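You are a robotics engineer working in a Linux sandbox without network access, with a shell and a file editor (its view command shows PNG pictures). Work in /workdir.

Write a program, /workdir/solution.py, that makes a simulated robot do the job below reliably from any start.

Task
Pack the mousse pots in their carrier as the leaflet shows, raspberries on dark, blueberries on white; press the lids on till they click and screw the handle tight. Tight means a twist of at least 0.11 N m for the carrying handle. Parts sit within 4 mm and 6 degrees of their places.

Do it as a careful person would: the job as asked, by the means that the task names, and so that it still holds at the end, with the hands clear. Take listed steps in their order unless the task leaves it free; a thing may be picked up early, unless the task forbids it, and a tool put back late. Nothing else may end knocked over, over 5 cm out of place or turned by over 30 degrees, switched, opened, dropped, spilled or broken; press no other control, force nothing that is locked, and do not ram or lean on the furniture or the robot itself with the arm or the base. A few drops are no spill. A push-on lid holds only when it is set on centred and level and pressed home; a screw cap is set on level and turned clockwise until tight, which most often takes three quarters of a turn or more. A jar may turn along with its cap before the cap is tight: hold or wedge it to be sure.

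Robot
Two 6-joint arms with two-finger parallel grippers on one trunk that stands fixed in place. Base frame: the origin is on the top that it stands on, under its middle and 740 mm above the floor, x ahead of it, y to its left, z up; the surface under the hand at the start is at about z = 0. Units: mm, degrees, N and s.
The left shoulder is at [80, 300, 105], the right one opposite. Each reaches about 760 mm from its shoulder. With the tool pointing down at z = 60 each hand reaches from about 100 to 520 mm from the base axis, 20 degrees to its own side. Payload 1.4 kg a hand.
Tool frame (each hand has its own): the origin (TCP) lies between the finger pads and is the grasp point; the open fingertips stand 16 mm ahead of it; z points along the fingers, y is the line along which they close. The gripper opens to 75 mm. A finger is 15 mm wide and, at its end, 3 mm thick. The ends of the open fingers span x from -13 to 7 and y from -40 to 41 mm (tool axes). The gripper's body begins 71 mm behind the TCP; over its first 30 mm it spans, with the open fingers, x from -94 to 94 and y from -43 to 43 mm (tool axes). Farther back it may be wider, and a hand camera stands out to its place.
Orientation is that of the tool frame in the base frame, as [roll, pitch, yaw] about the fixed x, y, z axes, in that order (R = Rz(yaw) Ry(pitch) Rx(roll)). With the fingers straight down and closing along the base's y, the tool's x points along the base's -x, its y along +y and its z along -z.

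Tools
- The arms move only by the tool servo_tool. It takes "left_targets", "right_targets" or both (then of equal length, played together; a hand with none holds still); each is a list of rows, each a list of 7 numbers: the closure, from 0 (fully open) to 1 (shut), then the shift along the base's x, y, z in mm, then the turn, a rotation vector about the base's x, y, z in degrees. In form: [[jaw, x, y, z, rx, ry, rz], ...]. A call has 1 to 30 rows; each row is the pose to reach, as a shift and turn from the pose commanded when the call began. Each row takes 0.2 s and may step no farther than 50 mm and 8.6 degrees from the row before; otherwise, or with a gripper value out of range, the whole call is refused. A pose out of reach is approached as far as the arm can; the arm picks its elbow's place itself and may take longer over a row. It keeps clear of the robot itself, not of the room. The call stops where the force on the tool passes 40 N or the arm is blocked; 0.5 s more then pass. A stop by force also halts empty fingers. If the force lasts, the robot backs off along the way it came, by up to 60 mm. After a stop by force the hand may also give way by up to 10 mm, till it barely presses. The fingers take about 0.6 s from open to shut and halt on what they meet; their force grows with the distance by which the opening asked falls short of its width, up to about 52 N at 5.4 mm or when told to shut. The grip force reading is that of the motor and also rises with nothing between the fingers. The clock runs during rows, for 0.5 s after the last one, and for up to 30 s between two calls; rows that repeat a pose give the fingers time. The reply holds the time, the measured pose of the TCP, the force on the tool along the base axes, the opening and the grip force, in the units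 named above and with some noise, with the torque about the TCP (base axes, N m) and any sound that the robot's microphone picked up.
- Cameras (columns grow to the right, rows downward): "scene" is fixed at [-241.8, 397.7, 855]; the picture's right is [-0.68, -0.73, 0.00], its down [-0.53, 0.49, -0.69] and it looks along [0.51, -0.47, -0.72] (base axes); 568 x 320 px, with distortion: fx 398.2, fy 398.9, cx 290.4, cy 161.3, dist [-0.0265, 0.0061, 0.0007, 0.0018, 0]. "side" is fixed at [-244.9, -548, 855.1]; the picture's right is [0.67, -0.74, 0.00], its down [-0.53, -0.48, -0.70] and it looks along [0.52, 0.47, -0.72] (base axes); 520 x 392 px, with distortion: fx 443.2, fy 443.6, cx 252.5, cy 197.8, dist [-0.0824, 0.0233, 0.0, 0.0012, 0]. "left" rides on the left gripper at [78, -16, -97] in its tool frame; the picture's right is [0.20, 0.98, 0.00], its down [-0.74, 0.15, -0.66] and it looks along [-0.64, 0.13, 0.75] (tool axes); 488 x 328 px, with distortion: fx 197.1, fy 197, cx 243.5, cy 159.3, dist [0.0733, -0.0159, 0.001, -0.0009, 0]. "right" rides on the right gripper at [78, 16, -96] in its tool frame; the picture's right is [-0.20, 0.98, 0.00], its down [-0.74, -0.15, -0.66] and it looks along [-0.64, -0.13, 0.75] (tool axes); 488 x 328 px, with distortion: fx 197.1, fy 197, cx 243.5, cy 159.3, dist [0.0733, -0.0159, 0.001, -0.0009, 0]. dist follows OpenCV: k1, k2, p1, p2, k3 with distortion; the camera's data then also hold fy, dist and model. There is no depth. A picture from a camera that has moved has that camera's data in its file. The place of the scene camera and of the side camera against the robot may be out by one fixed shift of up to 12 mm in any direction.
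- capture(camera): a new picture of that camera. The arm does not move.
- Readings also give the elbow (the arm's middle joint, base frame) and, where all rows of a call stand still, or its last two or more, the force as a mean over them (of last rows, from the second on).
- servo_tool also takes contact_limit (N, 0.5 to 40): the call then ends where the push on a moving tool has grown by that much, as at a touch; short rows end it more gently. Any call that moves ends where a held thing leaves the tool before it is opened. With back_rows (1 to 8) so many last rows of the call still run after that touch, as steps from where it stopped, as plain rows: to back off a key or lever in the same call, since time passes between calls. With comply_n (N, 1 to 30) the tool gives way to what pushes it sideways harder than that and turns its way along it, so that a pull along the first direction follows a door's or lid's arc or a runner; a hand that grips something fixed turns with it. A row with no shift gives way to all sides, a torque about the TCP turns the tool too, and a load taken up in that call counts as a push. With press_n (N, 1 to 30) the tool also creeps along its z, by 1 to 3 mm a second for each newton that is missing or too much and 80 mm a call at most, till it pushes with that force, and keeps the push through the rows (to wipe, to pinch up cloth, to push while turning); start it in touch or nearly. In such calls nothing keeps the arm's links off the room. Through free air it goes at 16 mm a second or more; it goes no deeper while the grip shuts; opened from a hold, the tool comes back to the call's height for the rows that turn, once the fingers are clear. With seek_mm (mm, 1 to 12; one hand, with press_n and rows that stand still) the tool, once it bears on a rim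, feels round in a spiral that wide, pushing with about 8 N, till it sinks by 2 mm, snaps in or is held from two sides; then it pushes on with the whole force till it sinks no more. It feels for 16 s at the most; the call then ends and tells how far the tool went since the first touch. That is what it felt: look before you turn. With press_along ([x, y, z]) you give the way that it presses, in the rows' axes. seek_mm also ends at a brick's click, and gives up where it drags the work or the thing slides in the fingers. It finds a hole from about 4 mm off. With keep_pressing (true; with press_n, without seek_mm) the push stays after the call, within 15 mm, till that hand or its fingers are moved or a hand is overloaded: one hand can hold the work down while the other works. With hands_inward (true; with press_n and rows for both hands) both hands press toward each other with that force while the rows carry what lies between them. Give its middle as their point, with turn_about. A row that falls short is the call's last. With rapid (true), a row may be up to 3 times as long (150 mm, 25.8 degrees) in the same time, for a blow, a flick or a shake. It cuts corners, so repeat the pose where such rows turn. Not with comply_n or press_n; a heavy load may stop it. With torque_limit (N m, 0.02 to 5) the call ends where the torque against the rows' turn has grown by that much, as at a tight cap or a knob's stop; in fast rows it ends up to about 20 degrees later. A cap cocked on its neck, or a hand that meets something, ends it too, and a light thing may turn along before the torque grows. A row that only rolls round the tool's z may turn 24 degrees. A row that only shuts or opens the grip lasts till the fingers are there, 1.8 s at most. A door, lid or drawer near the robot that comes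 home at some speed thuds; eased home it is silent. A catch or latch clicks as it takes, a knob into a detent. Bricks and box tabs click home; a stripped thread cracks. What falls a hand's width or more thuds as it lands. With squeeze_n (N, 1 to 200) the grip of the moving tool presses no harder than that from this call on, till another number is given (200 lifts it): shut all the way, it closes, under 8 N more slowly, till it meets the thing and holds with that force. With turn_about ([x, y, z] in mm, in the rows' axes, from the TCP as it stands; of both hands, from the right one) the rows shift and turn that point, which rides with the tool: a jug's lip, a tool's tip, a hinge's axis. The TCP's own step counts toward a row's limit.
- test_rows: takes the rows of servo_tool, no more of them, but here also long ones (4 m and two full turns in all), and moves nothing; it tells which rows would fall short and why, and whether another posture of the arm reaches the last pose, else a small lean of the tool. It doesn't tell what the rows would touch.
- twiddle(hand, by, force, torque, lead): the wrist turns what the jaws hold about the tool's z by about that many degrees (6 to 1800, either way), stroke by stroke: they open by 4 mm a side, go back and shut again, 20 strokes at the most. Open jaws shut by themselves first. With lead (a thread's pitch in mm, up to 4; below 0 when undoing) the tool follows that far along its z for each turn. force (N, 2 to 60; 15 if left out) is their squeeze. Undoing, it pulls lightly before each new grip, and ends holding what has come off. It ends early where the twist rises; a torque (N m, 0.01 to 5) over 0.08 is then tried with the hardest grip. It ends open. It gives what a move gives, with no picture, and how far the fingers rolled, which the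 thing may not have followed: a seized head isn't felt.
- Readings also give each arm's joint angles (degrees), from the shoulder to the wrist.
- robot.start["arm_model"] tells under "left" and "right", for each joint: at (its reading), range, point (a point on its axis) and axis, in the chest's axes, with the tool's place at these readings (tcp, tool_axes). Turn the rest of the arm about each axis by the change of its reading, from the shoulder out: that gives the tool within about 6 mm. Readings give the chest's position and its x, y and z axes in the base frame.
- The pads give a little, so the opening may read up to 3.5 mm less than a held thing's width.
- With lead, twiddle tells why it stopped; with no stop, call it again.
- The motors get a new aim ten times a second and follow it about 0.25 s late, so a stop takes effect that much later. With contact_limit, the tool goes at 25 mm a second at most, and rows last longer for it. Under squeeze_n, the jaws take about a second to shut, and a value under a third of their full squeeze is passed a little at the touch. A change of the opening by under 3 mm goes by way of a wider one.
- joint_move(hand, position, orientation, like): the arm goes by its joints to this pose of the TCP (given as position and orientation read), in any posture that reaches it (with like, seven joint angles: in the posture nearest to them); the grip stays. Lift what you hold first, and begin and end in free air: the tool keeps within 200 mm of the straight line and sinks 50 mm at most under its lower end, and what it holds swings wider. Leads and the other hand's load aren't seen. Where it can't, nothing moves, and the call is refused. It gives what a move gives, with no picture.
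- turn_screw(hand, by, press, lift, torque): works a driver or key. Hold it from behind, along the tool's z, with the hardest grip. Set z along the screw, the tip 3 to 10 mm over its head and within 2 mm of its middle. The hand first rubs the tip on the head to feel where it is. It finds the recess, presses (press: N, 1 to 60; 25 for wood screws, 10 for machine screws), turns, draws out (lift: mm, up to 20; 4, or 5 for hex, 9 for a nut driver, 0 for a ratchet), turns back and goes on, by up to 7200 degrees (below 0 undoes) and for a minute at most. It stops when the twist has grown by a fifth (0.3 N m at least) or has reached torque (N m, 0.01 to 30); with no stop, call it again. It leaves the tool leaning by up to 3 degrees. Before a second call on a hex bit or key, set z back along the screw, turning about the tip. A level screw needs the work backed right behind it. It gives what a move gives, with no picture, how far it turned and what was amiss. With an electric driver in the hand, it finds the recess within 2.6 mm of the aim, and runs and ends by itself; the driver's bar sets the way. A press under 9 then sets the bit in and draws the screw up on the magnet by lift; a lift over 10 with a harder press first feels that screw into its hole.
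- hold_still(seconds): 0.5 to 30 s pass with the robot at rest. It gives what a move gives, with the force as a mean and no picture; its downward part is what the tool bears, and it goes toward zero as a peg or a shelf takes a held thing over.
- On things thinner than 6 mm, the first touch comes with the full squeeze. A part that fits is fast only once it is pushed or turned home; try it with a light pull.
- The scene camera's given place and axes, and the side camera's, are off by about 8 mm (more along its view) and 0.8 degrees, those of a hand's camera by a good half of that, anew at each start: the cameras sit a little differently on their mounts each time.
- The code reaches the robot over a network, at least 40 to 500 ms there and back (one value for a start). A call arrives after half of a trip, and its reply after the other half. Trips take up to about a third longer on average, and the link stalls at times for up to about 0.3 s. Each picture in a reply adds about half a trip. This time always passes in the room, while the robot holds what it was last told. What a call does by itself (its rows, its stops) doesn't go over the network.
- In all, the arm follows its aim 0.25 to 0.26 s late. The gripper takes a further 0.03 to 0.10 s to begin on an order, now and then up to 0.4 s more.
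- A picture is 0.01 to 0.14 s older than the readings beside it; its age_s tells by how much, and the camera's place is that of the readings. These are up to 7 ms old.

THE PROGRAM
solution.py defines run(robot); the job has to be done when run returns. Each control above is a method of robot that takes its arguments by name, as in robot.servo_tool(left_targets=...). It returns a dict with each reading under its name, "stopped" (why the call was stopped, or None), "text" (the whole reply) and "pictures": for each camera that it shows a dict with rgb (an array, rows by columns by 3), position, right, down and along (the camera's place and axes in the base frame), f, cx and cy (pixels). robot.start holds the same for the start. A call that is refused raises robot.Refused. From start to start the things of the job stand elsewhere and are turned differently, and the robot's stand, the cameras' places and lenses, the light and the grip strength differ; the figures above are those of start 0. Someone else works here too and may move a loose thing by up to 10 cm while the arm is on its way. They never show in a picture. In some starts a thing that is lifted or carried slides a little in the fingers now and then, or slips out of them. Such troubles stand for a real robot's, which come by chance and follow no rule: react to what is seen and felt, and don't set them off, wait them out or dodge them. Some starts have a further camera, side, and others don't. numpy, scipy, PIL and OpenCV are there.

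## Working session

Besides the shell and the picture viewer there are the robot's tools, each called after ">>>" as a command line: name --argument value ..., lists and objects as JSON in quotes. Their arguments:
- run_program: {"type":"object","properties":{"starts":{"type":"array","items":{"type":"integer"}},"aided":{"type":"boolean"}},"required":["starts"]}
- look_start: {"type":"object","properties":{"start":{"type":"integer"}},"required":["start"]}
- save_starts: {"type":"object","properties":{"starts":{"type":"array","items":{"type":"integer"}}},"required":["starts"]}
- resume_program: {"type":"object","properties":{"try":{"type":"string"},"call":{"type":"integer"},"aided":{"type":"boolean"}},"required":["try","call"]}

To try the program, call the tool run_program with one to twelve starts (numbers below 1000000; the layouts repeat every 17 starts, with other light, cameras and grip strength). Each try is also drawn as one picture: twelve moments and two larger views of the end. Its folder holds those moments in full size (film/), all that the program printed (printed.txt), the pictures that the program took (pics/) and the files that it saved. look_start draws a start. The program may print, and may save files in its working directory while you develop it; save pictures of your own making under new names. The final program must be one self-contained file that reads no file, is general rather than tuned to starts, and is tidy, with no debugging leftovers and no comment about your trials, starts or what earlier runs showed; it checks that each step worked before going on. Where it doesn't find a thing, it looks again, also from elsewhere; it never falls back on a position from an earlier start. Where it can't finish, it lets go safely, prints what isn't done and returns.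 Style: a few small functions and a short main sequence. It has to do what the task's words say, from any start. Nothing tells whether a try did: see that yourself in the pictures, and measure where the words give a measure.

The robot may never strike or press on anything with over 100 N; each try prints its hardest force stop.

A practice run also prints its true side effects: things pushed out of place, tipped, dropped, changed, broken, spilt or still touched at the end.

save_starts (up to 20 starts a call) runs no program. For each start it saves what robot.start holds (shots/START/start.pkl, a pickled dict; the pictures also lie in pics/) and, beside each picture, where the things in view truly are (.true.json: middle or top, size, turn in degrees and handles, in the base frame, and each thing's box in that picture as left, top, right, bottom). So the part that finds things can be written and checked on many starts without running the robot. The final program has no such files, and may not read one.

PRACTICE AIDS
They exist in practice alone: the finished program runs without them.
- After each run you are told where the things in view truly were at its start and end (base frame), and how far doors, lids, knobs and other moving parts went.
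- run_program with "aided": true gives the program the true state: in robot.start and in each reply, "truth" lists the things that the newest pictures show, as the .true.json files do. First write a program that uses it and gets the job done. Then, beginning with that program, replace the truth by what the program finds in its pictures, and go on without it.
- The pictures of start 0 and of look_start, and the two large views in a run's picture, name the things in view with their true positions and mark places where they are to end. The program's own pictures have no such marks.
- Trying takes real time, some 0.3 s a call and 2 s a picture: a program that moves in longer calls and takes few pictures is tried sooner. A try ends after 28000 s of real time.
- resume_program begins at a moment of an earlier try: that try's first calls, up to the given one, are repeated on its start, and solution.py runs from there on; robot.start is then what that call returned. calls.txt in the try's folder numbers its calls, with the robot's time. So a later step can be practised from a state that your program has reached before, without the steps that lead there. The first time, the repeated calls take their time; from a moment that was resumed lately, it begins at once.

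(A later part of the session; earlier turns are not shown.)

>>> run_program --starts '[12,4,2,11]' --aided true

```text
start 12: the program ran to its end; ended at 950 s after 580 calls; force stops 0; side effects: mp pot0 is still touched; picture: runs/016_start12/film.png
truly, at the start (base frame, mm): pot carrier middle [333.0, -60.0, 33.0], turned -90.0 degrees; dark mousse pot middle [274.0, 294.0, 44.0], turned -45.0 degrees; raspberry middle [161.0, 110.0, 10.0], turned 22.0 degrees; white mousse pot middle [494.0, 14.0, 44.0], turned -54.0 degrees; blueberry middle [202.0, 328.0, 9.0], turned -114.0 degrees; white mousse pot middle [199.0, -16.0, 44.0], turned 159.0 degrees; blueberry middle [455.0, 287.0, 24.0], turned -21.0 degrees; dark mousse pot middle [379.0, 244.0, 44.0], turned 112.0 degrees; raspberry middle [180.0, 206.0, 10.0], turned 27.0 degrees; dome lid middle [316.0, -229.0, 31.0], turned 116.0 degrees; dome lid middle [455.0, -402.0, 31.0], turned 110.0 degrees; dome lid middle [234.0, -204.0, 31.0], turned 95.0 degrees; dome lid middle [250.0, -361.0, 31.0], turned -176.0 degrees; carrying handle middle [508.0, -334.0, 72.0], turned 178.0 degrees; maple board middle [353.0, -60.0, 8.0], turned -90.0 degrees; mousse pot leaflet middle [648.0, -53.0, 133.0], turned -91.0 degrees
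truly, at the end (base frame, mm): pot carrier middle [333.0, -60.0, 33.0], turned -90.0 degrees; dark mousse pot middle [320.0, -297.0, 675.0], turned -85.0 degrees; raspberry middle [182.0, -289.0, 10.0], turned -90.0 degrees; white mousse pot middle [383.0, -108.0, 52.0], turned -59.0 degrees; blueberry middle [202.0, 328.0, 9.0], turned -114.0 degrees; white mousse pot middle [285.0, -10.0, 52.0], turned 159.0 degrees; blueberry middle [455.0, 287.0, 24.0], turned -21.0 degrees; dark mousse pot middle [283.0, -108.0, 52.0], turned 61.0 degrees; raspberry middle [180.0, 206.0, 10.0], turned 27.0 degrees; dome lid middle [316.0, -229.0, 31.0], turned 116.0 degrees; dome lid middle [455.0, -402.0, 31.0], turned 110.0 degrees; dome lid middle [234.0, -204.0, 31.0], turned 95.0 degrees; dome lid middle [250.0, -361.0, 31.0], turned -176.0 degrees; carrying handle middle [508.0, -334.0, 72.0], turned 178.0 degrees
2.6 4.9 0. ] T0
  v54 seen [164.3 114.7  10.1] T0.0 s0.57 | err [3.3 4.7 0.1] T0
  v55 seen [163.7 114.3  10.4] T0.0 s0.65 | err [2.7 4.3 0.4] T0
  v56 seen [163.7 114.4  10.3] T0.0 s0.58 | err [2.7 4.4 0.3] T0
  v57 seen [164.6 114.   10.8] T0.0 s0.53 | err [3.6 4.  0.8] T0
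 plan right cost 3.9 lean 20 inset 0 goal [386.  -9.  73.] tip 0 n 27 [77. 28. 92. 43. -9. 31.] [41. 28. 77. 56.  1.  3.]
  v58 hover [165.7 113.5  10.9] T0.0 s0.50 | err [4.7 3.5 0.9] T0
  #387 t468 grip 0.7 [-1.7  1.9  0.8  0.4  0.1  0.1] F [0.8, 0.6, 2.5] w 20.6 snaps 0
  v59 held 0.71 [-0.1 -0.3 -2.6  0.   0.  -0. ] [385.4 -11.1 167.4] T0.3 s0.50 | err [ 2.4 -1.1  0.4] T0
    carrier s0.99 [-0.6 -2.1 -0.  -0.1] | err [ 2.5  0.2 -0. ]
  v60 held 0.76 [ 1.4  0.1 -1.9 -0.   0.   0. ] [382.7 -12.6 129. ] T0.1 s0.50 | err [ 1.7 -1.6  3. ] T0
    carrier s1.00 [1.1 0.3 0.  0.1] | err [3.5 0.4 0. ]
  #399 t482 entry [ 0.2  0.2  0.8  0.3 -0.1  0. ] F [-0.1, -0.2, -0.1] w 20.6 snaps 0
  #400 t483 down [ 1.1  1.1  2.8  0.3 -0.5 -0.1] F [0.5, -1.0, 2.6] w 20.6 snaps 0
  ! #408 heard: thud
  v62 seen [533.9  80.5  10.1] T0.0 s0.32 | err [ 353.9 -125.5    0.1] T0
  v63 seen [534.   82.5  10. ] T0.0 s0.23 | err [ 354.  -123.5   -0. ] T0
  v64 seen [532.8  83.4  10. ] T0.0 s0.19 | err [ 352.8 -122.6   -0. ] T0
  v65 seen [532.6  83.6  10. ] T0.0 s0.13 | err [ 352.6 -122.4   -0. ] T0
  v66 seen [532.9  83.5   9.9] T0.0 s0.13 | err [ 352.9 -122.5   -0.1] T0
 plan left cost 5.0 lean 25 inset 0 goal [386. -11.  73.] tip 0 n 4 [-26.  48.  61.  49.   7. -14.] [-43.  28.  78.  52.   2.  -2.]
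  v67 gone [532.9  83.5   9.9] T0.0 s0.24 | err [ 352.9 -122.5   -0.1] T0
Trying again: the raspberry is no longer where it was.
  v84 seen [ 237.  -306.3   25.1] T0.0 s0.83 | err [ 7.  -8.3  0.1] T0
Trying again: the right arm was held up on its way.
  v86 seen [ 200.8 -297.6   25.1] T0.0 s0.88 | err [ 2.8 -8.6  0.1] T0
Trying again: the right arm was held up on its way.
Trying again: the right arm was held up on its way.
  v87 seen [ 188.9 -299.4   10. ] T0.0 s0.63 | err [  6.9 -10.4  -1. ] T90
Trying again: the right arm was held up on its way.
Trying again: the right arm was held up on its way.
  v88 seen [ 180.7 -279.7   24.9] T0.0 s0.66 | err [-1.3  9.3 13.9] T90
Trying again: the right arm was held up on its way.
Trying again: the right arm was held up on its way.
Stopped: a raspberry could not be packed. Not done: raspberry, raspberry, blueberry, blueberry, lid, lid, lid, lid, handle, tightening the handle.

start 4: the program ran to its end; ended at 446 s after 295 calls; force stops 0; side effects: none; picture: runs/016_start4/film.png
truly, at the start (base frame, mm): pot carrier middle [409.0, -57.0, 33.0], turned -101.0 degrees; dark mousse pot middle [486.0, -212.0, 44.0], turned -176.0 degrees; raspberry middle [263.0, 19.0, 25.0], turned 86.0 degrees; white mousse pot middle [467.0, 120.0, 44.0], turned 113.0 degrees; blueberry middle [494.0, 210.0, 24.0], turned -177.0 degrees; white mousse pot middle [379.0, 287.0, 44.0], turned 130.0 degrees; blueberry middle [197.0, 164.0, 24.0], turned -97.0 degrees; dark mousse pot middle [289.0, 99.0, 44.0], turned 29.0 degrees; raspberry middle [273.0, -101.0, 25.0], turned -63.0 degrees; dome lid middle [267.0, -323.0, 31.0], turned 30.0 degrees; dome lid middle [558.0, -337.0, 16.0], turned -2.0 degrees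; dome lid middle [242.0, -408.0, 31.0], turned 29.0 degrees; dome lid middle [195.0, -69.0, 31.0], turned -143.0 degrees; carrying handle middle [475.0, -383.0, 72.0], turned 119.0 degrees; maple board middle [353.0, -60.0, 8.0], turned -90.0 degrees; mousse pot leaflet middle [633.0, -23.0, 133.0], turned -91.0 degrees
truly, at the end (base frame, mm): pot carrier middle [409.0, -57.0, 33.0], turned -101.0 degrees; dark mousse pot middle [486.0, -212.0, 44.0], turned -176.0 degrees; raspberry middle [263.0, 19.0, 25.0], turned 86.0 degrees; white mousse pot middle [467.0, 120.0, 44.0], turned 113.0 degrees; blueberry middle [494.0, 210.0, 24.0], turned -177.0 degrees; white mousse pot middle [379.0, 287.0, 44.0], turned 130.0 degrees; blueberry middle [197.0, 164.0, 24.0], turned -97.0 degrees; dark mousse pot middle [466.0, -18.0, 52.0], turned 6.0 degrees; raspberry middle [273.0, -101.0, 25.0], turned -63.0 degrees; dome lid middle [267.0, -323.0, 31.0], turned 30.0 degrees; dome lid middle [558.0, -337.0, 16.0], turned -2.0 degrees; dome lid middle [242.0, -408.0, 31.0], turned 29.0 degrees; dome lid middle [195.0, -69.0, 31.0], turned -143.0 degrees; carrying handle middle [475.0, -383.0, 72.0], turned 119.0 degrees

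  v38 held 0.74 [-0.2  0.  -0.2  0.   0.8 -0. ] [464.9 -26.2  96.8] T0.7 s0.47 | err [-1.1 -8.2  1.8] T1
    carrier s0.74 [ 0.5 -0.2 -0.7 -0.1] | err [-0.6 -8.6 -0.7]
  #201 t318 entry [ 0.3 -0.1  1.2 -0.1 -0.1 -0. ] F [-1.1, 0.9, -1.1] w 51.5 snaps 0
  ! #202 stopped in row 5 (left hand): touch
  #204 t322 down [-2.2  1.9  1.8  0.4  0.4 -0. ] F [-1.2, 0.4, 0.2] w 51.5 snaps 0
  v39 seen [470.  -28.9  52.2] T0.0 s0.57 | err [  2.  -10.9   0.2] T0
 plan left cost 1.7 lean 30 inset 0 goal [467. -28.  23.] tip 0 n 9 [-36.  40.  65.  44.  -8.  10.] [-37.  38.  68.  43.  -3.   3.]
  v40 gone [470.  -28.9  52.2] T0.0 s0.20 | err [  2.  -10.9   0.2] T0
Trying again: the dark pot is no longer where it was.
  v41 seen [470.  -27.8  52.1] T0.0 s0.58 | err [ 2.  -9.8  0.1] T0
 plan left cost 1.5 lean 30 inset 0 goal [467. -28.  23.] tip 0 n 7 [-37.  39.  67.  43.  -2.  -0.] [-37.  38.  68.  43.  -3.   3.]
  v42 hover [464.3 -27.6  51.3] T0.0 s0.52 | err [-3.7 -9.6 -0.7] T0
  #236 t363 grip 0.9 [-0.4  0.8  0.9  0.2 -0.1 -0.2] F [0.1, 0.2, 0.7] w 51.8 snaps 0
Trying again: the left arm was held up on its way.
  v43 seen [468.7 -28.6  52.2] T0.0 s0.58 | err [  2.7 -11.6   0.2] T0
 plan left cost 1.8 lean 30 inset 0 goal [467. -28.  23.] tip 0 n 8 [-38.  39.  67.  43.  -2.  -0.] [-37.  38.  68.  43.  -3.   3.]
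  v44 gone [468.7 -28.6  52.2] T0.0 s0.15 | err [  2.7 -11.6   0.2] T0
Trying again: the dark pot is no longer where it was.
  v45 seen [468.1 -27.9  52.1] T0.0 s0.57 | err [  2.1 -10.9   0.1] T0
 plan left cost 2.3 lean 30 inset 0 goal [467. -28.  23.] tip 0 n 10 [-39.  40.  65.  45.   8. -18.] [-37.  38.  68.  43.  -3.   3.]
  v46 hover [462.3 -26.8  50.9] T0.0 s0.50 | err [-3.7 -9.8 -1.1] T0
  #273 t412 grip 5.0 [ 0.  -0.1 -0.2  0.2 -0.1  0.1] F [-0.6, 0.2, -0.3] w 51.1 snaps 0
  v47 held 0.53 [ 0.  -0.3 -0.2 -0.   0.9  0. ] [456.5 -23.8 165.5] T2.0 s0.50 | err [  0.5 -11.8   0.5] T1
    carrier s0.77 [-0.7 -1.2 -0.4  0.3] | err [-1.2 -9.9 -0.4]
  v48 held 0.69 [-0.5  0.1  0.2  0.   1.1 -0. ] [463.  -28.1  92.9] T1.7 s0.50 | err [-2.  -9.1 -0.1] T0
    carrier s0.80 [-1.5  2.  -1.6 -0.3] | err [-2.7 -7.8 -1.6]
  #288 t431 entry [-0.8  0.3 -0.   0.2  0.   0.1] F [-0.3, 0.7, -1.7] w 51.1 snaps 0
  #290 t434 down [-1.3  0.7  2.9 -0.2 -0.1 -0.1] F [0.7, 0.0, -1.3] w 51.1 snaps 0
Stopped: a dark pot could not be packed. Not done: dark pot, dark pot, white pot, white pot, raspberry, raspberry, blueberry, blueberry, lid, lid, lid, lid, handle, tightening the handle.

start 2: the program ran to its end; ended at 232 s after 143 calls; force stops 0; side effects: none; picture: runs/016_start2/film.png
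truly, at the start (base frame, mm): pot carrier middle [235.0, -225.0, 33.0], turned 171.0 degrees; dark mousse pot middle [317.0, 129.0, 44.0], turned 83.0 degrees; raspberry middle [215.0, 31.0, 25.0], turned -115.0 degrees; white mousse pot middle [436.0, 299.0, 44.0], turned -44.0 degrees; blueberry middle [317.0, 258.0, 24.0], turned 3.0 degrees; white mousse pot middle [169.0, 257.0, 35.0], turned 38.0 degrees; blueberry middle [279.0, 345.0, 9.0], turned 45.0 degrees; dark mousse pot middle [141.0, 164.0, 26.0], turned 104.0 degrees; raspberry middle [494.0, -26.0, 25.0], turned 139.0 degrees; dome lid middle [203.0, -73.0, 31.0], turned 107.0 degrees; dome lid middle [346.0, -428.0, 31.0], turned 173.0 degrees; dome lid middle [487.0, -105.0, 31.0], turned 145.0 degrees; dome lid middle [239.0, -396.0, 31.0], turned -159.0 degrees; carrying handle middle [453.0, -223.0, 72.0], turned -17.0 degrees; maple board middle [358.0, -70.0, 8.0], turned -90.0 degrees; mousse pot leaflet middle [642.0, -60.0, 133.0], turned -90.0 degrees
truly, at the end (base frame, mm): pot carrier middle [235.0, -225.0, 33.0], turned 171.0 degrees; dark mousse pot middle [194.0, -169.0, 52.0], turned 43.0 degrees; raspberry middle [215.0, 31.0, 25.0], turned -115.0 degrees; white mousse pot middle [436.0, 299.0, 44.0], turned -44.0 degrees; blueberry middle [317.0, 258.0, 24.0], turned 3.0 degrees; white mousse pot middle [169.0, 257.0, 35.0], turned 38.0 degrees; blueberry middle [279.0, 345.0, 9.0], turned 45.0 degrees; dark mousse pot middle [141.0, 164.0, 26.0], turned 104.0 degrees; raspberry middle [494.0, -26.0, 25.0], turned 139.0 degrees; dome lid middle [203.0, -73.0, 31.0], turned 107.0 degrees; dome lid middle [346.0, -428.0, 31.0], turned 173.0 degrees; dome lid middle [487.0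, -105.0, 31.0], turned 145.0 degrees; dome lid middle [239.0, -396.0, 31.0], turned -159.0 degrees; carrying handle middle [453.0, -223.0, 72.0], turned -17.0 degrees
calib [6, 6] [0.7  0.83 0.55 0.63 0.29 0.69]
SCENE [ 237.6 -220.5] 171 d[318. 133.  43.]T0s0.73 d[143. 170.  26.]T88s0.57 w[436. 301.  43.]T13s0.65 w[ 350.    0. -472.]T0s0.00 r[218.  37.  25.]T0s0.93 r[496. -25.  24.]T0s0.80 b[279. 348.   9.]T0s0.87 b[315. 260.  23.]T0s0.81 l[ 347. -427.   31.]T0s0.83 l[ 239. -393.   31.]T0s0.74 l[ 490. -103.   30.]T0s0.71 l[206. -68.  31.]T0s0.64 h[ 455. -220.   23.]T0s0.79
STEP ('dark pot', (49, -49)) 87
  v24 seen [316.8 133.6  43.7] T0.0 s0.72 | err [-0.2  4.6 -0.3] T0
 plan left cost 0.6 lean 20 inset 0 goal [ 197. -164.   23.] tip 0 n 10 [-34.  -3. 121.  38.   0.  -5.] [-75.  39.  64.  53.  -0.  -5.]
  v25 hover [318.1 132.8  43.3] T0.0 s0.68 | err [ 1.1  3.8 -0.7] T0
  #103 t195 grip 1.2 [ 0.  -0.8 -0.5 -0.2  0.1 -0.1] F [0.3, 0.0, -0.6] w 51.8 snaps 0
  v26 held 0.67 [-2.7  0.1  2.3 -0.   2.5  0. ] [ 197.1 -162.5  172. ] T2.4 s0.68 | err [3.1 3.5 2. ] T4
    carrier s0.91 [ 0.7 -0.7  0.9  0. ] | err [3.3 3.8 0.9]
  v27 held 0.70 [-0.4  0.2  0.5  0.   0.3 -0. ] [ 197.7 -165.1   96.3] T0.4 s0.68 | err [3.7 1.9 2.3] T2
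    carrier s0.89 [ 0.1 -0.9  1.4  0. ] | err [3.4 3.  1.4]
  #119 t213 entry [ 0.1 -0.2  1.5 -0.3  0.1 -0. ] F [0.3, -0.6, -0.5] w 51.8 snaps 0
  #120 t215 down [-1.1 -0.9 -0.3 -0.3 -0.2 -0.1] F [0.0, -0.7, 1.5] w 51.8 snaps 0
  v28 seen [ 198.1 -165.8   51.9] T0.0 s0.62 | err [ 4.1  3.2 -0.1] T0
STEP ('dark pot', (-49, 49)) 126
Traceback (most recent call last):
  File "solution.py", line 1158, in run
    pack(scene, arms, *to_do[0])
    ~~~~^^^^^^^^^^^^^^^^^^^^^^^^
  File "solution.py", line 1076, in pack
    inspect(scene, arms, thing)
    ~~~~~~~^^^^^^^^^^^^^^^^^^^^
  File "solution.py", line 937, in inspect
    note('seen', thing, views[-1])  #D
                        ~~~~~^^^^
IndexError: list index out of range

start 11: the program ran to its end; ended at 1496 s after 1075 calls; force stops 0; side effects: none; picture: runs/016_start11/film.png
truly, at the start (base frame, mm): pot carrier middle [214.0, -72.0, 33.0], turned 153.0 degrees; dark mousse pot middle [353.0, 129.0, 44.0], turned 134.0 degrees; raspberry middle [500.0, 140.0, 25.0], turned -105.0 degrees; white mousse pot middle [444.0, 49.0, 44.0], turned 52.0 degrees; blueberry middle [361.0, 29.0, 24.0], turned -77.0 degrees; white mousse pot middle [385.0, 304.0, 44.0], turned -62.0 degrees; blueberry middle [264.0, 335.0, 9.0], turned -111.0 degrees; dark mousse pot middle [392.0, -41.0, 44.0], turned -150.0 degrees; raspberry middle [146.0, 120.0, 10.0], turned -90.0 degrees; dome lid middle [259.0, -405.0, 31.0], turned -37.0 degrees; dome lid middle [473.0, -216.0, 31.0], turned 42.0 degrees; dome lid middle [379.0, -260.0, 31.0], turned -135.0 degrees; dome lid middle [492.0, -125.0, 31.0], turned 148.0 degrees; carrying handle middle [335.0, -365.0, 31.0], turned -152.0 degrees; maple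 board middle [353.0, -60.0, 8.0], turned -90.0 degrees; mousse pot leaflet middle [640.0, -60.0, 133.0], turned -90.0 degrees
truly, at the end (base frame, mm): pot carrier middle [214.0, -72.0, 33.0], turned 153.0 degrees; dark mousse pot middle [541.0, 124.0, 35.0], turned 87.0 degrees; raspberry middle [192.0, -9.0, 34.0], turned -146.0 degrees; white mousse pot middle [280.0, -52.0, 52.0], turned 34.0 degrees; blueberry middle [361.0, 29.0, 24.0], turned -77.0 degrees; white mousse pot middle [148.0, -93.0, 52.0], turned -138.0 degrees; blueberry middle [264.0, 335.0, 9.0], turned -111.0 degrees; dark mousse pot middle [235.0, -138.0, 52.0], turned -166.0 degrees; raspberry middle [397.0, 433.0, 11.0], turned -156.0 degrees; dome lid middle [259.0, -405.0, 31.0], turned -37.0 degrees; dome lid middle [473.0, -216.0, 31.0], turned 43.0 degrees; dome lid middle [379.0, -260.0, 31.0], turned -134.0 degrees; dome lid middle [492.0, -125.0, 31.0], turned 148.0 degrees; carrying handle middle [335.0, -365.0, 31.0], turned -152.0 degrees
7 [ 0.5 -1.1  0.7 -0.4 -0.1 -0. ] F [0.7, -0.3, -0.8] w 20.9 snaps 0
  v92 held 0.62 [ 1.1  0.3 -4.8 -0.   0.   0. ] [193.   -6.  169.8] T0.2 s0.69 | err [1.  3.  2.8] T141
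    carrier s0.72 [-1.2  0.9 -0.2 -0.5] | err [ 0.1  1.1 -0.2]
  v93 held 0.58 [ 1.5 -0.2 -2.4  0.   0.  -0. ] [191.2  -2.3 129.2] T0.3 s0.69 | err [0.2 3.7 5.2] T141
    carrier s0.67 [ 0.1 -0.5 -0.3  0.1] | err [ 0.2  0.5 -0.3]
  #562 t852 entry [ 0.1  0.8 -0.1  0.2  0.1 -0.1] F [-0.6, 1.1, -1.0] w 20.9 snaps 0
  #563 t853 down [-0.1  0.1  0.8 -0.1 -0.  -0. ] F [1.1, -1.2, 0.4] w 20.9 snaps 0
  v100 seen [191.8 -21.1  49. ] T0.0 s0.40 | err [ -0.2 -12.1  15. ] T142
  v101 seen [193.7 -20.7  48.9] T0.0 s0.30 | err [  1.7 -11.7  14.9] T142
  v102 seen [194.1 -20.5  49. ] T0.0 s0.19 | err [  2.1 -11.5  15. ] T142
  v103 seen [198.3 -19.6  48.8] T0.0 s0.30 | err [  6.3 -10.6  14.8] T142
  v104 seen [199.4 -19.3  48.9] T0.0 s0.23 | err [  7.4 -10.3  14.9] T142
Trying again: there is no way to grip the raspberry.
  v115 seen [206.3  11.7  83. ] T0.0 s0.41 | err [14.3 20.7 49. ] T142
  v116 seen [202.3   8.5  48.9] T0.0 s0.29 | err [10.3 17.5 14.9] T142
  v117 seen [202.3  10.2  48.7] T0.0 s0.28 | err [10.3 19.2 14.7] T142
  v118 seen [202.3  10.9  49. ] T0.0 s0.23 | err [10.3 19.9 15. ] T142
  v119 seen [202.5  11.   48.9] T0.0 s0.16 | err [10.5 20.  14.9] T142
 plan left cost 17.9 lean 45 inset 4 goal [285.  73.  15.] tip 0 n 68 [-48.  -1. 126.  35. -42.  60.] [-48. -16. 149.   1.   6. -10.]
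  v120 hover [200.7  12.2  48.6] T0.0 s0.61 | err [ 8.7 21.2 14.6] T142
  #792 t1103 grip 1.2 [ 1.   0.2 -0.6  0.1 -0.2  0.1] F [-0.7, -0.6, 0.1] w 0.0 snaps 0
Trying again: the fingers missed the raspberry.
  v132 seen [183.3  29.2  10. ] T0.0 s0.57 | err [ -8.7  38.2 -24. ] T142
  v133 seen [184.1  30.2  10.1] T0.0 s0.29 | err [ -7.9  39.2 -23.9] T142
  v134 seen [182.8  43.   24.9] T0.0 s0.21 | err [-9.2 52.  -9.1] T142
  v135 seen [183.   43.7  24.9] T0.0 s0.21 | err [-9.  52.7 -9.1] T142
  v136 seen [183.   43.   24.9] T0.0 s0.14 | err [-9.  52.  -9.1] T142
 plan left cost 6.6 lean 25 inset 0 goal [193.  -6.  73.] tip 0 n 12 [-63.  -7. 133.  29.  -7.  11.] [-67.  -1. 113.  42.  -0.  -4.]
  v137 gone [183.   43.   24.9] T0.0 s0.19 | err [-9.  52.  -9.1] T142
Trying again: the raspberry is no longer where it was.
Trying again: a raspberry can't be found.
Stopped: a raspberry could not be packed. Not done: raspberry, raspberry, blueberry, blueberry, lid, lid, lid, lid, handle, tightening the handle.
```

```bash
cd /workdir && head -75 runs/016_start12/printed.txt | cut -c1-200
```

```text
calib [6, 6] [0.88 0.62 0.45 0.44 0.4  0.77]
SCENE [334.8 -59.9] 90 d[274. 295.  43.]T0s0.80 d[379. 244.  43.]T0s0.79 w[200. -15.  43.]T0s0.73 w[498.  14.  43.]T0s0.48 r[162. 111.  10.]T0s0.80 r[180. 207.  10.]T0s0.73 b[455. 287.  24.]T0s0.87 b[
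STEP ('dark pot', (49, -49)) 85
  v24 seen [274.7 295.1  43.9] T0.0 s0.79 | err [ 0.7  1.1 -0.1] T0
 plan left cost 0.5 lean 20 inset 0 goal [384. -11.  23.] tip 0 n 7 [ -2. -17. 134.  46.   0.   3.] [-44.  34.  74.  55.   2.  -3.]
  v25 hover [275.2 294.   44.5] T0.0 s0.75 | err [1.2 0.  0.5] T0
  #100 t189 grip 1.1 [-1.1  0.5 -1.7  0.3  0.3 -0.1] F [0.5, 0.6, 1.9] w 51.1 snaps 0
  v26 held 0.60 [-0.3  0.   2.6 -0.   1.2  0. ] [383.1  -8.  176.7] T2.2 s0.75 | err [ 2.1 -1.  -0.3] T5
    carrier s0.90 [-0.5  0.3 -0.5 -0.1] | err [ 1.3  0.4 -0.5]
  v27 held 0.67 [-0.3  0.1  0.2  0.  -0.2 -0. ] [385.1 -10.7  93.6] T0.1 s0.75 | err [ 2.1 -1.7  0.6] T2
    carrier s0.69 [-0.4 -1.3 -0.  -0.1] | err [ 0.9 -0.8 -0. ]
  #111 t202 entry [-0.1  0.  -0.3 -0.1 -0.  -0.1] F [0.2, -0.7, -1.4] w 51.4 snaps 0
  #112 t204 down [-0.7 -0.2  1.2 -0.1 -0.2 -0.1] F [0.9, -0.6, 3.2] w 51.4 snaps 0
  v28 seen [383.9 -10.6  51.8] T0.0 s0.60 | err [ 2.9  0.4 -0.2] T0
STEP ('dark pot', (-49, 49)) 118
  v29 seen [380.4 245.1  43.9] T0.0 s0.80 | err [ 1.4  1.1 -0.1] T0
 plan left cost 0.6 lean 20 inset 0 goal [ 285. -110.   23.] tip 0 n 6 [-10.   7. 112.  44.   1.   0.] [-61.  38.  67.  58.   1.   0.]
  v30 hover [380.4 243.8  43.9] T0.0 s0.74 | err [ 1.4 -0.2 -0.1] T0
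  #132 t226 grip 1.2 [ 0.3  0.2 -0.5  0.1 -0.1  0.1] F [0.6, -0.5, 0.8] w 51.3 snaps 0
  v31 held 0.59 [-1.5  0.  -0.1 -0.   2.4  0. ] [ 284.5 -108.3  175.8] T3.1 s0.74 | err [ 1.5 -0.3  1.8] T5
    carrier s1.00 [ 1.5 -0.4  0.3  0.2] | err [ 2.4 -1.3  0.3]
  v32 held 0.66 [-0.1  0.   0.1  0.   0.3 -0. ] [ 286.7 -109.    99.4] T0.3 s0.74 | err [ 1.7 -1.   1.4] T3
    carrier s0.99 [-0.   0.1  0.9 -0.1] | err [ 2.4 -1.2  0.9]
  #148 t244 entry [-0.   0.6  0.2  0.   0.1 -0.1] F [-0.5, 1.4, -2.0] w 51.3 snaps 0
  #149 t246 down [-1.2 -0.3 -0.1  0.   0.1 -0.2] F [0.5, -0.4, 2.4] w 51.4 snaps 0
  v33 seen [ 286.8 -111.4   52. ] T0.0 s0.59 | err [ 3.8 -3.4  0. ] T0
STEP ('white pot', (49, 49)) 155
  v34 seen [202.2 -18.1  44.2] T0.0 s0.77 | err [ 3.2 -2.1  0.2] T0
 plan left cost 0.6 lean 15 inset 0 goal [287. -12.  23.] tip 0 n 12 [-65.  15. 101.  52.   4. -14.] [-53.  23.  88.  56.   2.  -2.]
  v35 hover [202.3 -16.8  44.8] T0.0 s0.73 | err [ 3.3 -0.8  0.8] T0
  #176 t269 grip 1.1 [-0.5  0.4 -1.4  0.2  0.2 -0. ] F [-0.2, 0.5, 0.5] w 51.1 snaps 0
  v36 held 0.29 [ 0.1 -0.  -0.6  0.  -0.1 -0. ] [286.6 -12.6 178.5] T1.9 s0.73 | err [2.6 0.4 0.5] T2
    carrier s0.76 [ 0.5  1.6 -0.1  0.2] | err [ 2.9  0.5 -0.1]
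  v37 held 0.60 [-0.1  0.1  0.5  0.   0.2 -0. ] [286.  -11.5  94.9] T0.3 s0.73 | err [ 3.  -0.5  0.9] T0
    carrier s0.79 [ 0.4 -0.5  0.2  0. ] | err [ 3.2 -0.1  0.2]
  #188 t281 entry [-0.   0.4 -0.5  0.1  0.1  0.2] F [-0.3, -0.1, -1.1] w 51.1 snaps 0
  #189 t283 down [-0.5 -0.6  0.4 -0.3 -0.1  0.1] F [-0.5, 0.2, 2.5] w 51.1 snaps 0
  v38 seen [285.2  -9.   58.9] T21.4 s0.81 | err [0.2 1.  6.9] T0
  v39 seen [288.4 -10.4  54.1] T14.0 s0.76 | err [ 3.4 -0.4  2.1] T0
  v40 seen [287.4 -10.7  52.3] T0.0 s0.63 | err [ 2.4 -0.7  0.3] T0
STEP ('white pot', (-49, -49)) 203
  v41 seen [497.5  15.1  43.9] T0.0 s0.53 | err [ 3.5  1.1 -0.1] T0
  v42 seen [497.1  14.7  43.7] T0.0 s0.52 | err [ 3.1  0.7 -0.3] T0
  v43 seen [497.   14.3  43.8] T0.0 s0.49 | err [ 3.   0.3 -0.2] T0
  v44 seen [497.   14.1  43.9] T0.0 s0.48 | err [ 3.   0.1 -0.1] T0
  v45 seen [496.5  14.5  44.5] T0.0 s0.47 | err [2.5 0.5 0.5] T0
 plan right cost 1.5 lean 30 inset 0 goal [ 385. -109.   23.] tip 0 n 8 [35. 45. 59. 48.  6. -7.] [ 28.   8. 111.  33.   7.  -9.]
  v46 hover [496.2  15.5  45.1] T0.0 s0.50 | err [2.2 1.5 1.1] T0
  #249 t364 grip 1.7 [ 0.  -0.1 -1.4 -0.2  0.1 -0.1] F [1.7, 0.7, -0.2] w 51.1 snaps 0
  v47 held 0.29 [-0.4  0.1 -3.5 -0.   0.3  0. ] [ 384.  -108.5  186.2] T0.1 s0.50 | err [ 1.  -1.5  3.2] T0
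    carrier s1.00 [ 0.2  0.7  0.2 -0.5] | err [3.4 0.6 0.2]
  v48 held 0.49 [-0.2  0.  -0.5 -0.  -0.3  0. ] [ 382.7 -109.6   96.5] T0.2 s0.50 | err [ 1.7 -0.6  3.5] T0
    carrier s0.75 [ 1.   0.8  0.7 -0.3] | err [4.4 1.4 0.7]
  #262 t378 entry [-0.1 -0.2 -0.5  0.1 -0.2 -0.2] F [-1.6, -0.3, -1.0] w 51.1 snaps 0
  ! #263 stopped in row 6 (right hand): touch
  ! #264 stopped in row 5 (right hand): touch
  ! #265 stopped in row 4 (right hand): touch
  #266 t383 down [ 4.1  3.2 18.2  0.9 -1.6  0.3] F [-0.2, -0.6, 0.3] w 51.1 snaps 0
  v49 held 0.46 [ 0.2  0.1 -0.3 -0.   0.1  0. ] [ 383.6 -108.7   94.4] T1.1 s0.50 | err [1.6 1.3 4.4] T2
    carrier s0.78 [-1.3  0.9  0.8  0.3] | err [3.1 2.3 0.8]
  #273 t390 entry [-0.5 -0.4 -0.1  0.2 -0.1 -0.2] F [-0.3, -0.1, -0.4] w 51.1 snaps 0
  #274 t392 down [ 0.2 -0.2  1.7  0.2 -0.3 -0.1] F [-1.2, -0.3, 3.5] w 51.1 snaps 0
  v50 seen [ 381.5 -108.3   59.1] T21.5 s0.72 | err [-1.5 -0.3  7.1] T0
  v51 seen [ 385.  -107.    54.2] T13.8 s0.72 | err [2.  1.  2.2] T0
  v52 seen [ 385.4 -108.1   52.3] T0.0 s0.57 | err [ 2.4 -0.1  0.3] T0
STEP ('raspberry', (49, -49)) 288
  v53 seen [163.6 114.9  10. ] T0.0 s0.69 | err [2.6 4.9 0. ] T0
  v54 seen [164.3 114.7  10.1] T0.0 s0.57 | err [3.3 4.7 0.1] T0
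  v55 seen [163.7 114.3  10.4] T0.0 s0.65 | err [2.7 4.3 0.4] T0
  v56 seen [163.7 114.4  10.3] T0.0 s0.58 | err [2.7 4.4 0.3] T0
  v57 seen [164.6 114.   10.8] T0.0 s0.53 | err [3.6 4.  0.8] T0
 plan right cost 3.9 lean 20 inset 0 goal [386.  -9.  73.] tip 0 n 27 [77. 28. 92. 43. -9. 31.] [41. 28. 77. 56.  1.  3.]
  v58 hover [165.7 113.5  10.9] T0.0 s0.50 | err [4.7 3.5 0.9] T0
  #387 t468 grip 0.7 [-1.7  1.9  0.8  0.4  0.1  0.1] F [0.8, 0.6, 2.5] w 20.6 snaps 0
  v59 held 0.71 [-0.1 -0.3 -2.6  0.   0.  -0. ] [385.4 -11.1 167.4] T0.3 s0.50 | err [ 2.4 -1.1  0.4] T0
```

View /workdir/runs/016_start12/film.png

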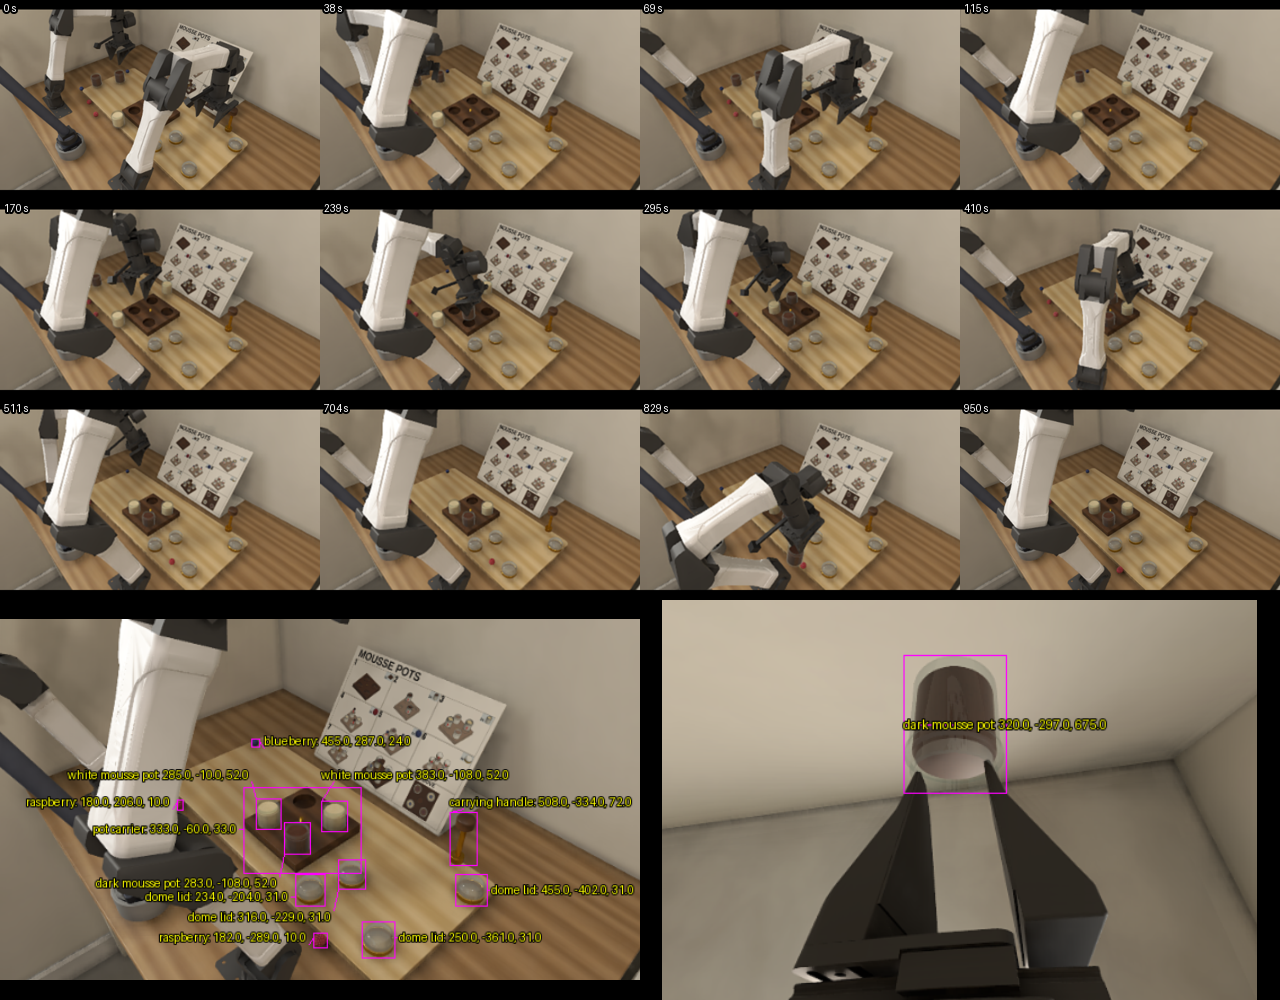

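```bash
cd /workdir && head -12 runs/016_start4/printed.txt | cut -c1-330; grep -n -B3 -A8 " 36[23]\.[0-9] " runs/016_start4/calls.txt | cut -c1-260 | head -30; head -3 runs/016_start4/calls.txt | cut -c1-300
```

```text
calib [6, 6] [2.02 2.43 1.92 1.9  1.01 0.79]
SCENE [405.9 -69.1] 78 d[287.  87.  44.]T0s0.73 d[ 479. -223.   43.]T0s0.56 w[382. 285.  43.]T0s0.55 w[469. 110.  42.]T0s0.46 r[261.   9.  24.]T0s0.89 r[ 269. -111.   24.]T0s0.70 b[498. 201.  23.]T0s0.77 b[195. 154.  24.]T0s0.72 l[ 549. -351.   16.]T0s0.65 l[ 234. -413.   33.]T15s0.60 l[193. -76.  31.]T0s0.42 l[ 350.    0. -484.
STEP ('dark pot', (49, -49)) 85
  v24 seen [294.   85.6  44.4] T0.0 s0.82 | err [  5.  -13.4   0.4] T0
 plan left cost 1.0 lean 25 inset 0 goal [464. -31.  23.] tip 0 n 14 [-41.  -1. 123.  33.  -2.   1.] [-38.  44.  56.  54.  -3.   2.]
  v25 gone [294.   85.6  44.4] T0.0 s-0.02 | err [-86.  -47.4   0.4] T0
Trying again: the dark pot is no longer where it was.
  v27 seen [382.6 126.2  44.1] T0.0 s0.88 | err [ 2.6 -6.8  0.1] T0
 plan left cost 1.1 lean 25 inset 0 goal [464. -31.  23.] tip 0 n 11 [-28.   9. 111.  34.   2.  -8.] [-38.  44.  56.  54.  -3.   2.]
  v28 hover [382.3 125.2  45.7] T0.0 s0.69 | err [ 2.3 -7.8  1.7] T0
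  #120 t231 grip 3.0 [ 0.5  0.5 -0.9 -0.2  0.  -0.1] F [-0.9, -0.7, 1.5] w 50.8 snaps 0
  v29 held 0.60 [ 1.3 -0.3 -3.   0.   2.7 -0. ] [459.5 -27.7 183. ] T3.7 s0.69 | err [  0.5 -11.7  -0. ] T7
233-233 358.4 s servo_tool
234-234 359.6 s servo_tool
235-235 360.7 s servo_tool
236:236 363.1 s servo_tool
237-237 364.8 s servo_tool
238-238 366.4 s servo_tool
239-239 367.5 s servo_tool
240-240 368.4 s servo_tool
241-241 370.0 s servo_tool
242-242 373.0 s servo_tool
243-243 374.5 s servo_tool
244-244 376.3 s servo_tool
1 1.9 s servo_tool
2 5.2 s servo_tool
3 6.4 s hold_still
```

```bash
cd /workdir && grep -v "seen" runs/016_start11/printed.txt | head -64 | cut -c1-150
```

```text
calib [6, 6] [0.77 0.85 0.47 0.95 0.56 0.78]
SCENE [215. -70.] 153 d[352. 131.  43.]T0s0.71 d[393. -40.  43.]T0s0.69 w[385. 304.  43.]T0s0.62 w[447.  50.  43.]T0s0.46 r[501. 140.  25.]T0s0.82 r[1
STEP ('dark pot', (49, -49)) 85
 plan left cost 0.3 lean 15 inset 0 goal [194.  -4.  23.] tip 0 n 5 [-30.  11. 106.  47.  -2.   4.] [-67.  10. 106.  49.  -0.  -4.]
  v25 hover [353.9 130.3  43.6] T0.0 s0.77 | err [ 0.9  1.3 -0.4] T0
  #100 t206 grip 1.0 [-0.1 -0.  -1.2  0.  -0.1  0.1] F [-0.1, -0.1, 2.5] w 51.1 snaps 0
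  v26 held 0.77 [-1.3 -0.   1.   0.   1.8 -0. ] [191.4  -1.7 176.6] T2.4 s0.77 | err [ 1.4  1.3 -0.4] T1
    carrier s0.84 [-0.5 -0.3 -0.1 -0.1] | err [ 0.6  1.7 -0.1]
  v27 held 0.69 [-0.3 -0.   0.2  0.  -0.  -0. ] [192.   -3.7  94.5] T0.1 s0.77 | err [ 1.   0.3 -0.5] T2
    carrier s0.70 [ 0.1 -0.4 -0.2  0.1] | err [ 0.6  1.3 -0.2]
  #110 t218 entry [-0.3 -0.2  0.6  0.1  0.1  0.2] F [-0.2, -0.1, -0.4] w 51.1 snaps 0
  #111 t221 down [ 0.8 -0.2 -0.2  0.  -0.   0. ] F [-0.1, 0.1, 3.1] w 51.1 snaps 0
STEP ('dark pot', (-49, 49)) 117
 plan left cost 0.7 lean 20 inset 0 goal [ 236. -137.   23.] tip 0 n 11 [-45.  37.  69.  53.  -2.   2.] [-68.  36.  69.  54.   0.  -5.]
  v30 hover [393.9 -39.8  44. ] T0.0 s0.72 | err [ 1.9  1.2 -0. ] T0
  #160 t258 grip 3.8 [-0.5 -0.4 -0.6 -0.1  0.2 -0. ] F [1.0, -0.8, 0.6] w 51.1 snaps 0
  v31 held 0.58 [-1.6 -0.  -0.6 -0.   2.2  0. ] [ 236.1 -135.8  179.7] T1.7 s0.72 | err [1.1 1.2 1.7] T4
    carrier s0.99 [ 0.9 -0.9  0.1 -0.1] | err [1.6 0.4 0.1]
  v32 held 0.75 [-0.2 -0.1  0.2  0.   0.  -0. ] [ 236.6 -136.2   95.1] T0.2 s0.72 | err [ 1.6 -0.2  1.1] T2
    carrier s0.99 [0.3 0.7 1.2 0.2] | err [1.9 1.1 1.2]
  #175 t277 entry [ 0.  -0.4  2.1 -0.4 -0.1 -0.1] F [0.8, 0.5, -0.9] w 51.1 snaps 0
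  #176 t279 down [ 0.7  0.5  0.  -0.3 -0.1 -0.1] F [0.2, -0.5, 1.8] w 51.1 snaps 0
STEP ('white pot', (49, 49)) 182
 plan left cost 0.4 lean 15 inset 0 goal [150. -92.  23.] tip 0 n 6 [  1.   9. 110.  47.  -0.  -2.] [-77.  25.  86.  54.   0.  -5.]
  v35 hover [385.6 302.6  43.5] T0.0 s0.66 | err [ 0.6 -1.4 -0.5] T0
  #196 t307 grip 1.8 [-0.6 -0.  -0.1 -0.2  0.1 -0.1] F [0.1, 0.1, -0.5] w 51.3 snaps 0
  v36 held 0.30 [-0.7  0.  -0.1  0.   0.3 -0. ] [153.  -90.4 180.5] T1.5 s0.66 | err [1.  1.6 0.5] T2
    carrier s0.98 [-1.1 -0.1  0.2 -0.2] | err [0.8 1.  0.2]
  v37 held 0.33 [-0.  0. -0. -0.  0. -0.] [146.2 -91.7  97.3] T0.3 s0.66 | err [1.2 1.3 1.3] T0
    carrier s0.94 [0.4 0.3 0.7 0.2] | err [1.2 1.3 0.7]
  #210 t327 entry [-0.3  0.1 -1.2  0.1  0.   0.1] F [-1.1, -1.6, -1.5] w 51.3 snaps 0
  #211 t329 down [ 0.7  0.6 -0.8 -0.2 -0.4 -0.3] F [-0.5, 1.7, 1.1] w 51.3 snaps 0
STEP ('white pot', (-49, -49)) 231
 plan left cost 0.5 lean 20 inset 0 goal [281. -49.  23.] tip 0 n 4 [-33.  33.  76.  50.  -2.   2.] [-58.  23.  90.  47.   0.  -5.]
  v42 hover [445.9  50.4  43.9] T0.0 s0.43 | err [ 1.9  1.4 -0.1] T0
  #251 t381 grip 4.3 [ 2.4 -1.4  2.1 -0.4 -0.5  0. ] F [0.4, 0.5, 0.0] w 51.7 snaps 0
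  v43 held 0.17 [-0.6 -0.3 -3.   0.   0.7 -0. ] [285.3 -46.8 179.6] T1.5 s0.43 | err [0.3 1.2 2.6] T1
    carrier s0.90 [-0.3 -0.3  0.3 -0.1] | err [0.9 1.  0.3]
  v44 held 0.35 [-0.2 -0.2 -1.  -0.   0.1 -0. ] [277.9 -47.2  97.1] T0.1 s0.43 | err [-0.1  0.8  3.1] T1
    carrier s0.71 [-0.8 -0.7  0.5  0.1] | err [0.1 0.3 0.5]
  #266 t399 entry [ 0.7 -0.7  0.8 -0.1 -0.   0.1] F [0.1, 0.6, -1.9] w 51.7 snaps 0
  ! #267 stopped in row 6 (left hand): touch
  #269 t404 down [ 1.3  0.3  2.1 -0.  -0.3 -0. ] F [0.8, 0.2, 0.4] w 51.7 snaps 0
STEP ('raspberry', (49, -49)) 303
 plan left cost 3.2 lean 15 inset 0 goal [193.  -6.  73.] tip 0 n 23 [-65. -18. 143.  39.  -1.  -1.] [-67.   9. 102.  54.  -0.  -4.]
  v54 hover [146.2 121.6  10.4] T0.0 s0.54 | err [0.2 1.6 0.4] T90
  #360 t491 grip 1.4 [ 0.2 -0.2  0.  -0.1 -0.1 -0.2] F [-0.2, 0.5, 0.0] w 22.5 snaps 0
  v55 held 0.60 [-1.  -0.4  0.6  0.  -0.  -0. ] [190.4  -6.6 164.7] T0.2 s0.54 | err [-0.6  1.4  0.7] T91
    carrier s0.82 [ 0.   0.1 -0.4  0.1] | err [ 0.2  0.5 -0.4]
  v56 held 0.40 [ 0.3 -0.3 -0.6  0.   0.   0. ] [191.8  -7.7 129.8] T0.3 s0.54 | err [0.8 1.3 0.8] T91
    carrier s0.78 [ 1.1 -0.3 -0.4  0.1] | err [ 1.3  0.2 -0.4]
  #370 t504 entry [-0.1  0.6 -0.  -0.1  0.   0.1] F [-0.2, 1.6, -0.2] w 22.5 snaps 0
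  #371 t505 down [ 0.2 -0.6  2.2 -0.  -0.2  0. ] F [0.3, -0.3, 4.4] w 22.5 snaps 0
  ! #383 heard: thud
Trying again: the left arm was held up on its way.
Trying again: the left arm was held up on its way.
Trying again: the left arm was held up on its way.
 plan left cost 3.4 lean 10 inset 0 goal [194.  -6.  73.] tip 0 n 14 [-21.  39.  72.  59.   2. -13.] [-67.  13.  96.  60.  -0.  -4.]
  v91 hover [471.5 144.3  26.2] T0.0 s0.69 | err [3.5 1.3 0.2] T142
  #548 t834 grip 2.7 [ 0.5 -1.1  0.7 -0.4 -0.1 -0. ] F [0.7, -0.3, -0.8] w 20.9 snaps 0
  v92 held 0.62 [ 1.1  0.3 -4.8 -0.   0.   0. ] [193.   -6.  169.8] T0.2 s0.69 | err [1.  3.  2.8] T141
    carrier s0.72 [-1.2  0.9 -0.2 -0.5] | err [ 0.1  1.1 -0.2]
  v93 held 0.58 [ 1.5 -0.2 -2.4  0.   0.  -0. ] [191.2  -2.3 129.2] T0.3 s0.69 | err [0.2 3.7 5.2] T141
    carrier s0.67 [ 0.1 -0.5 -0.3  0.1] | err [ 0.2  0.5 -0.3]
```

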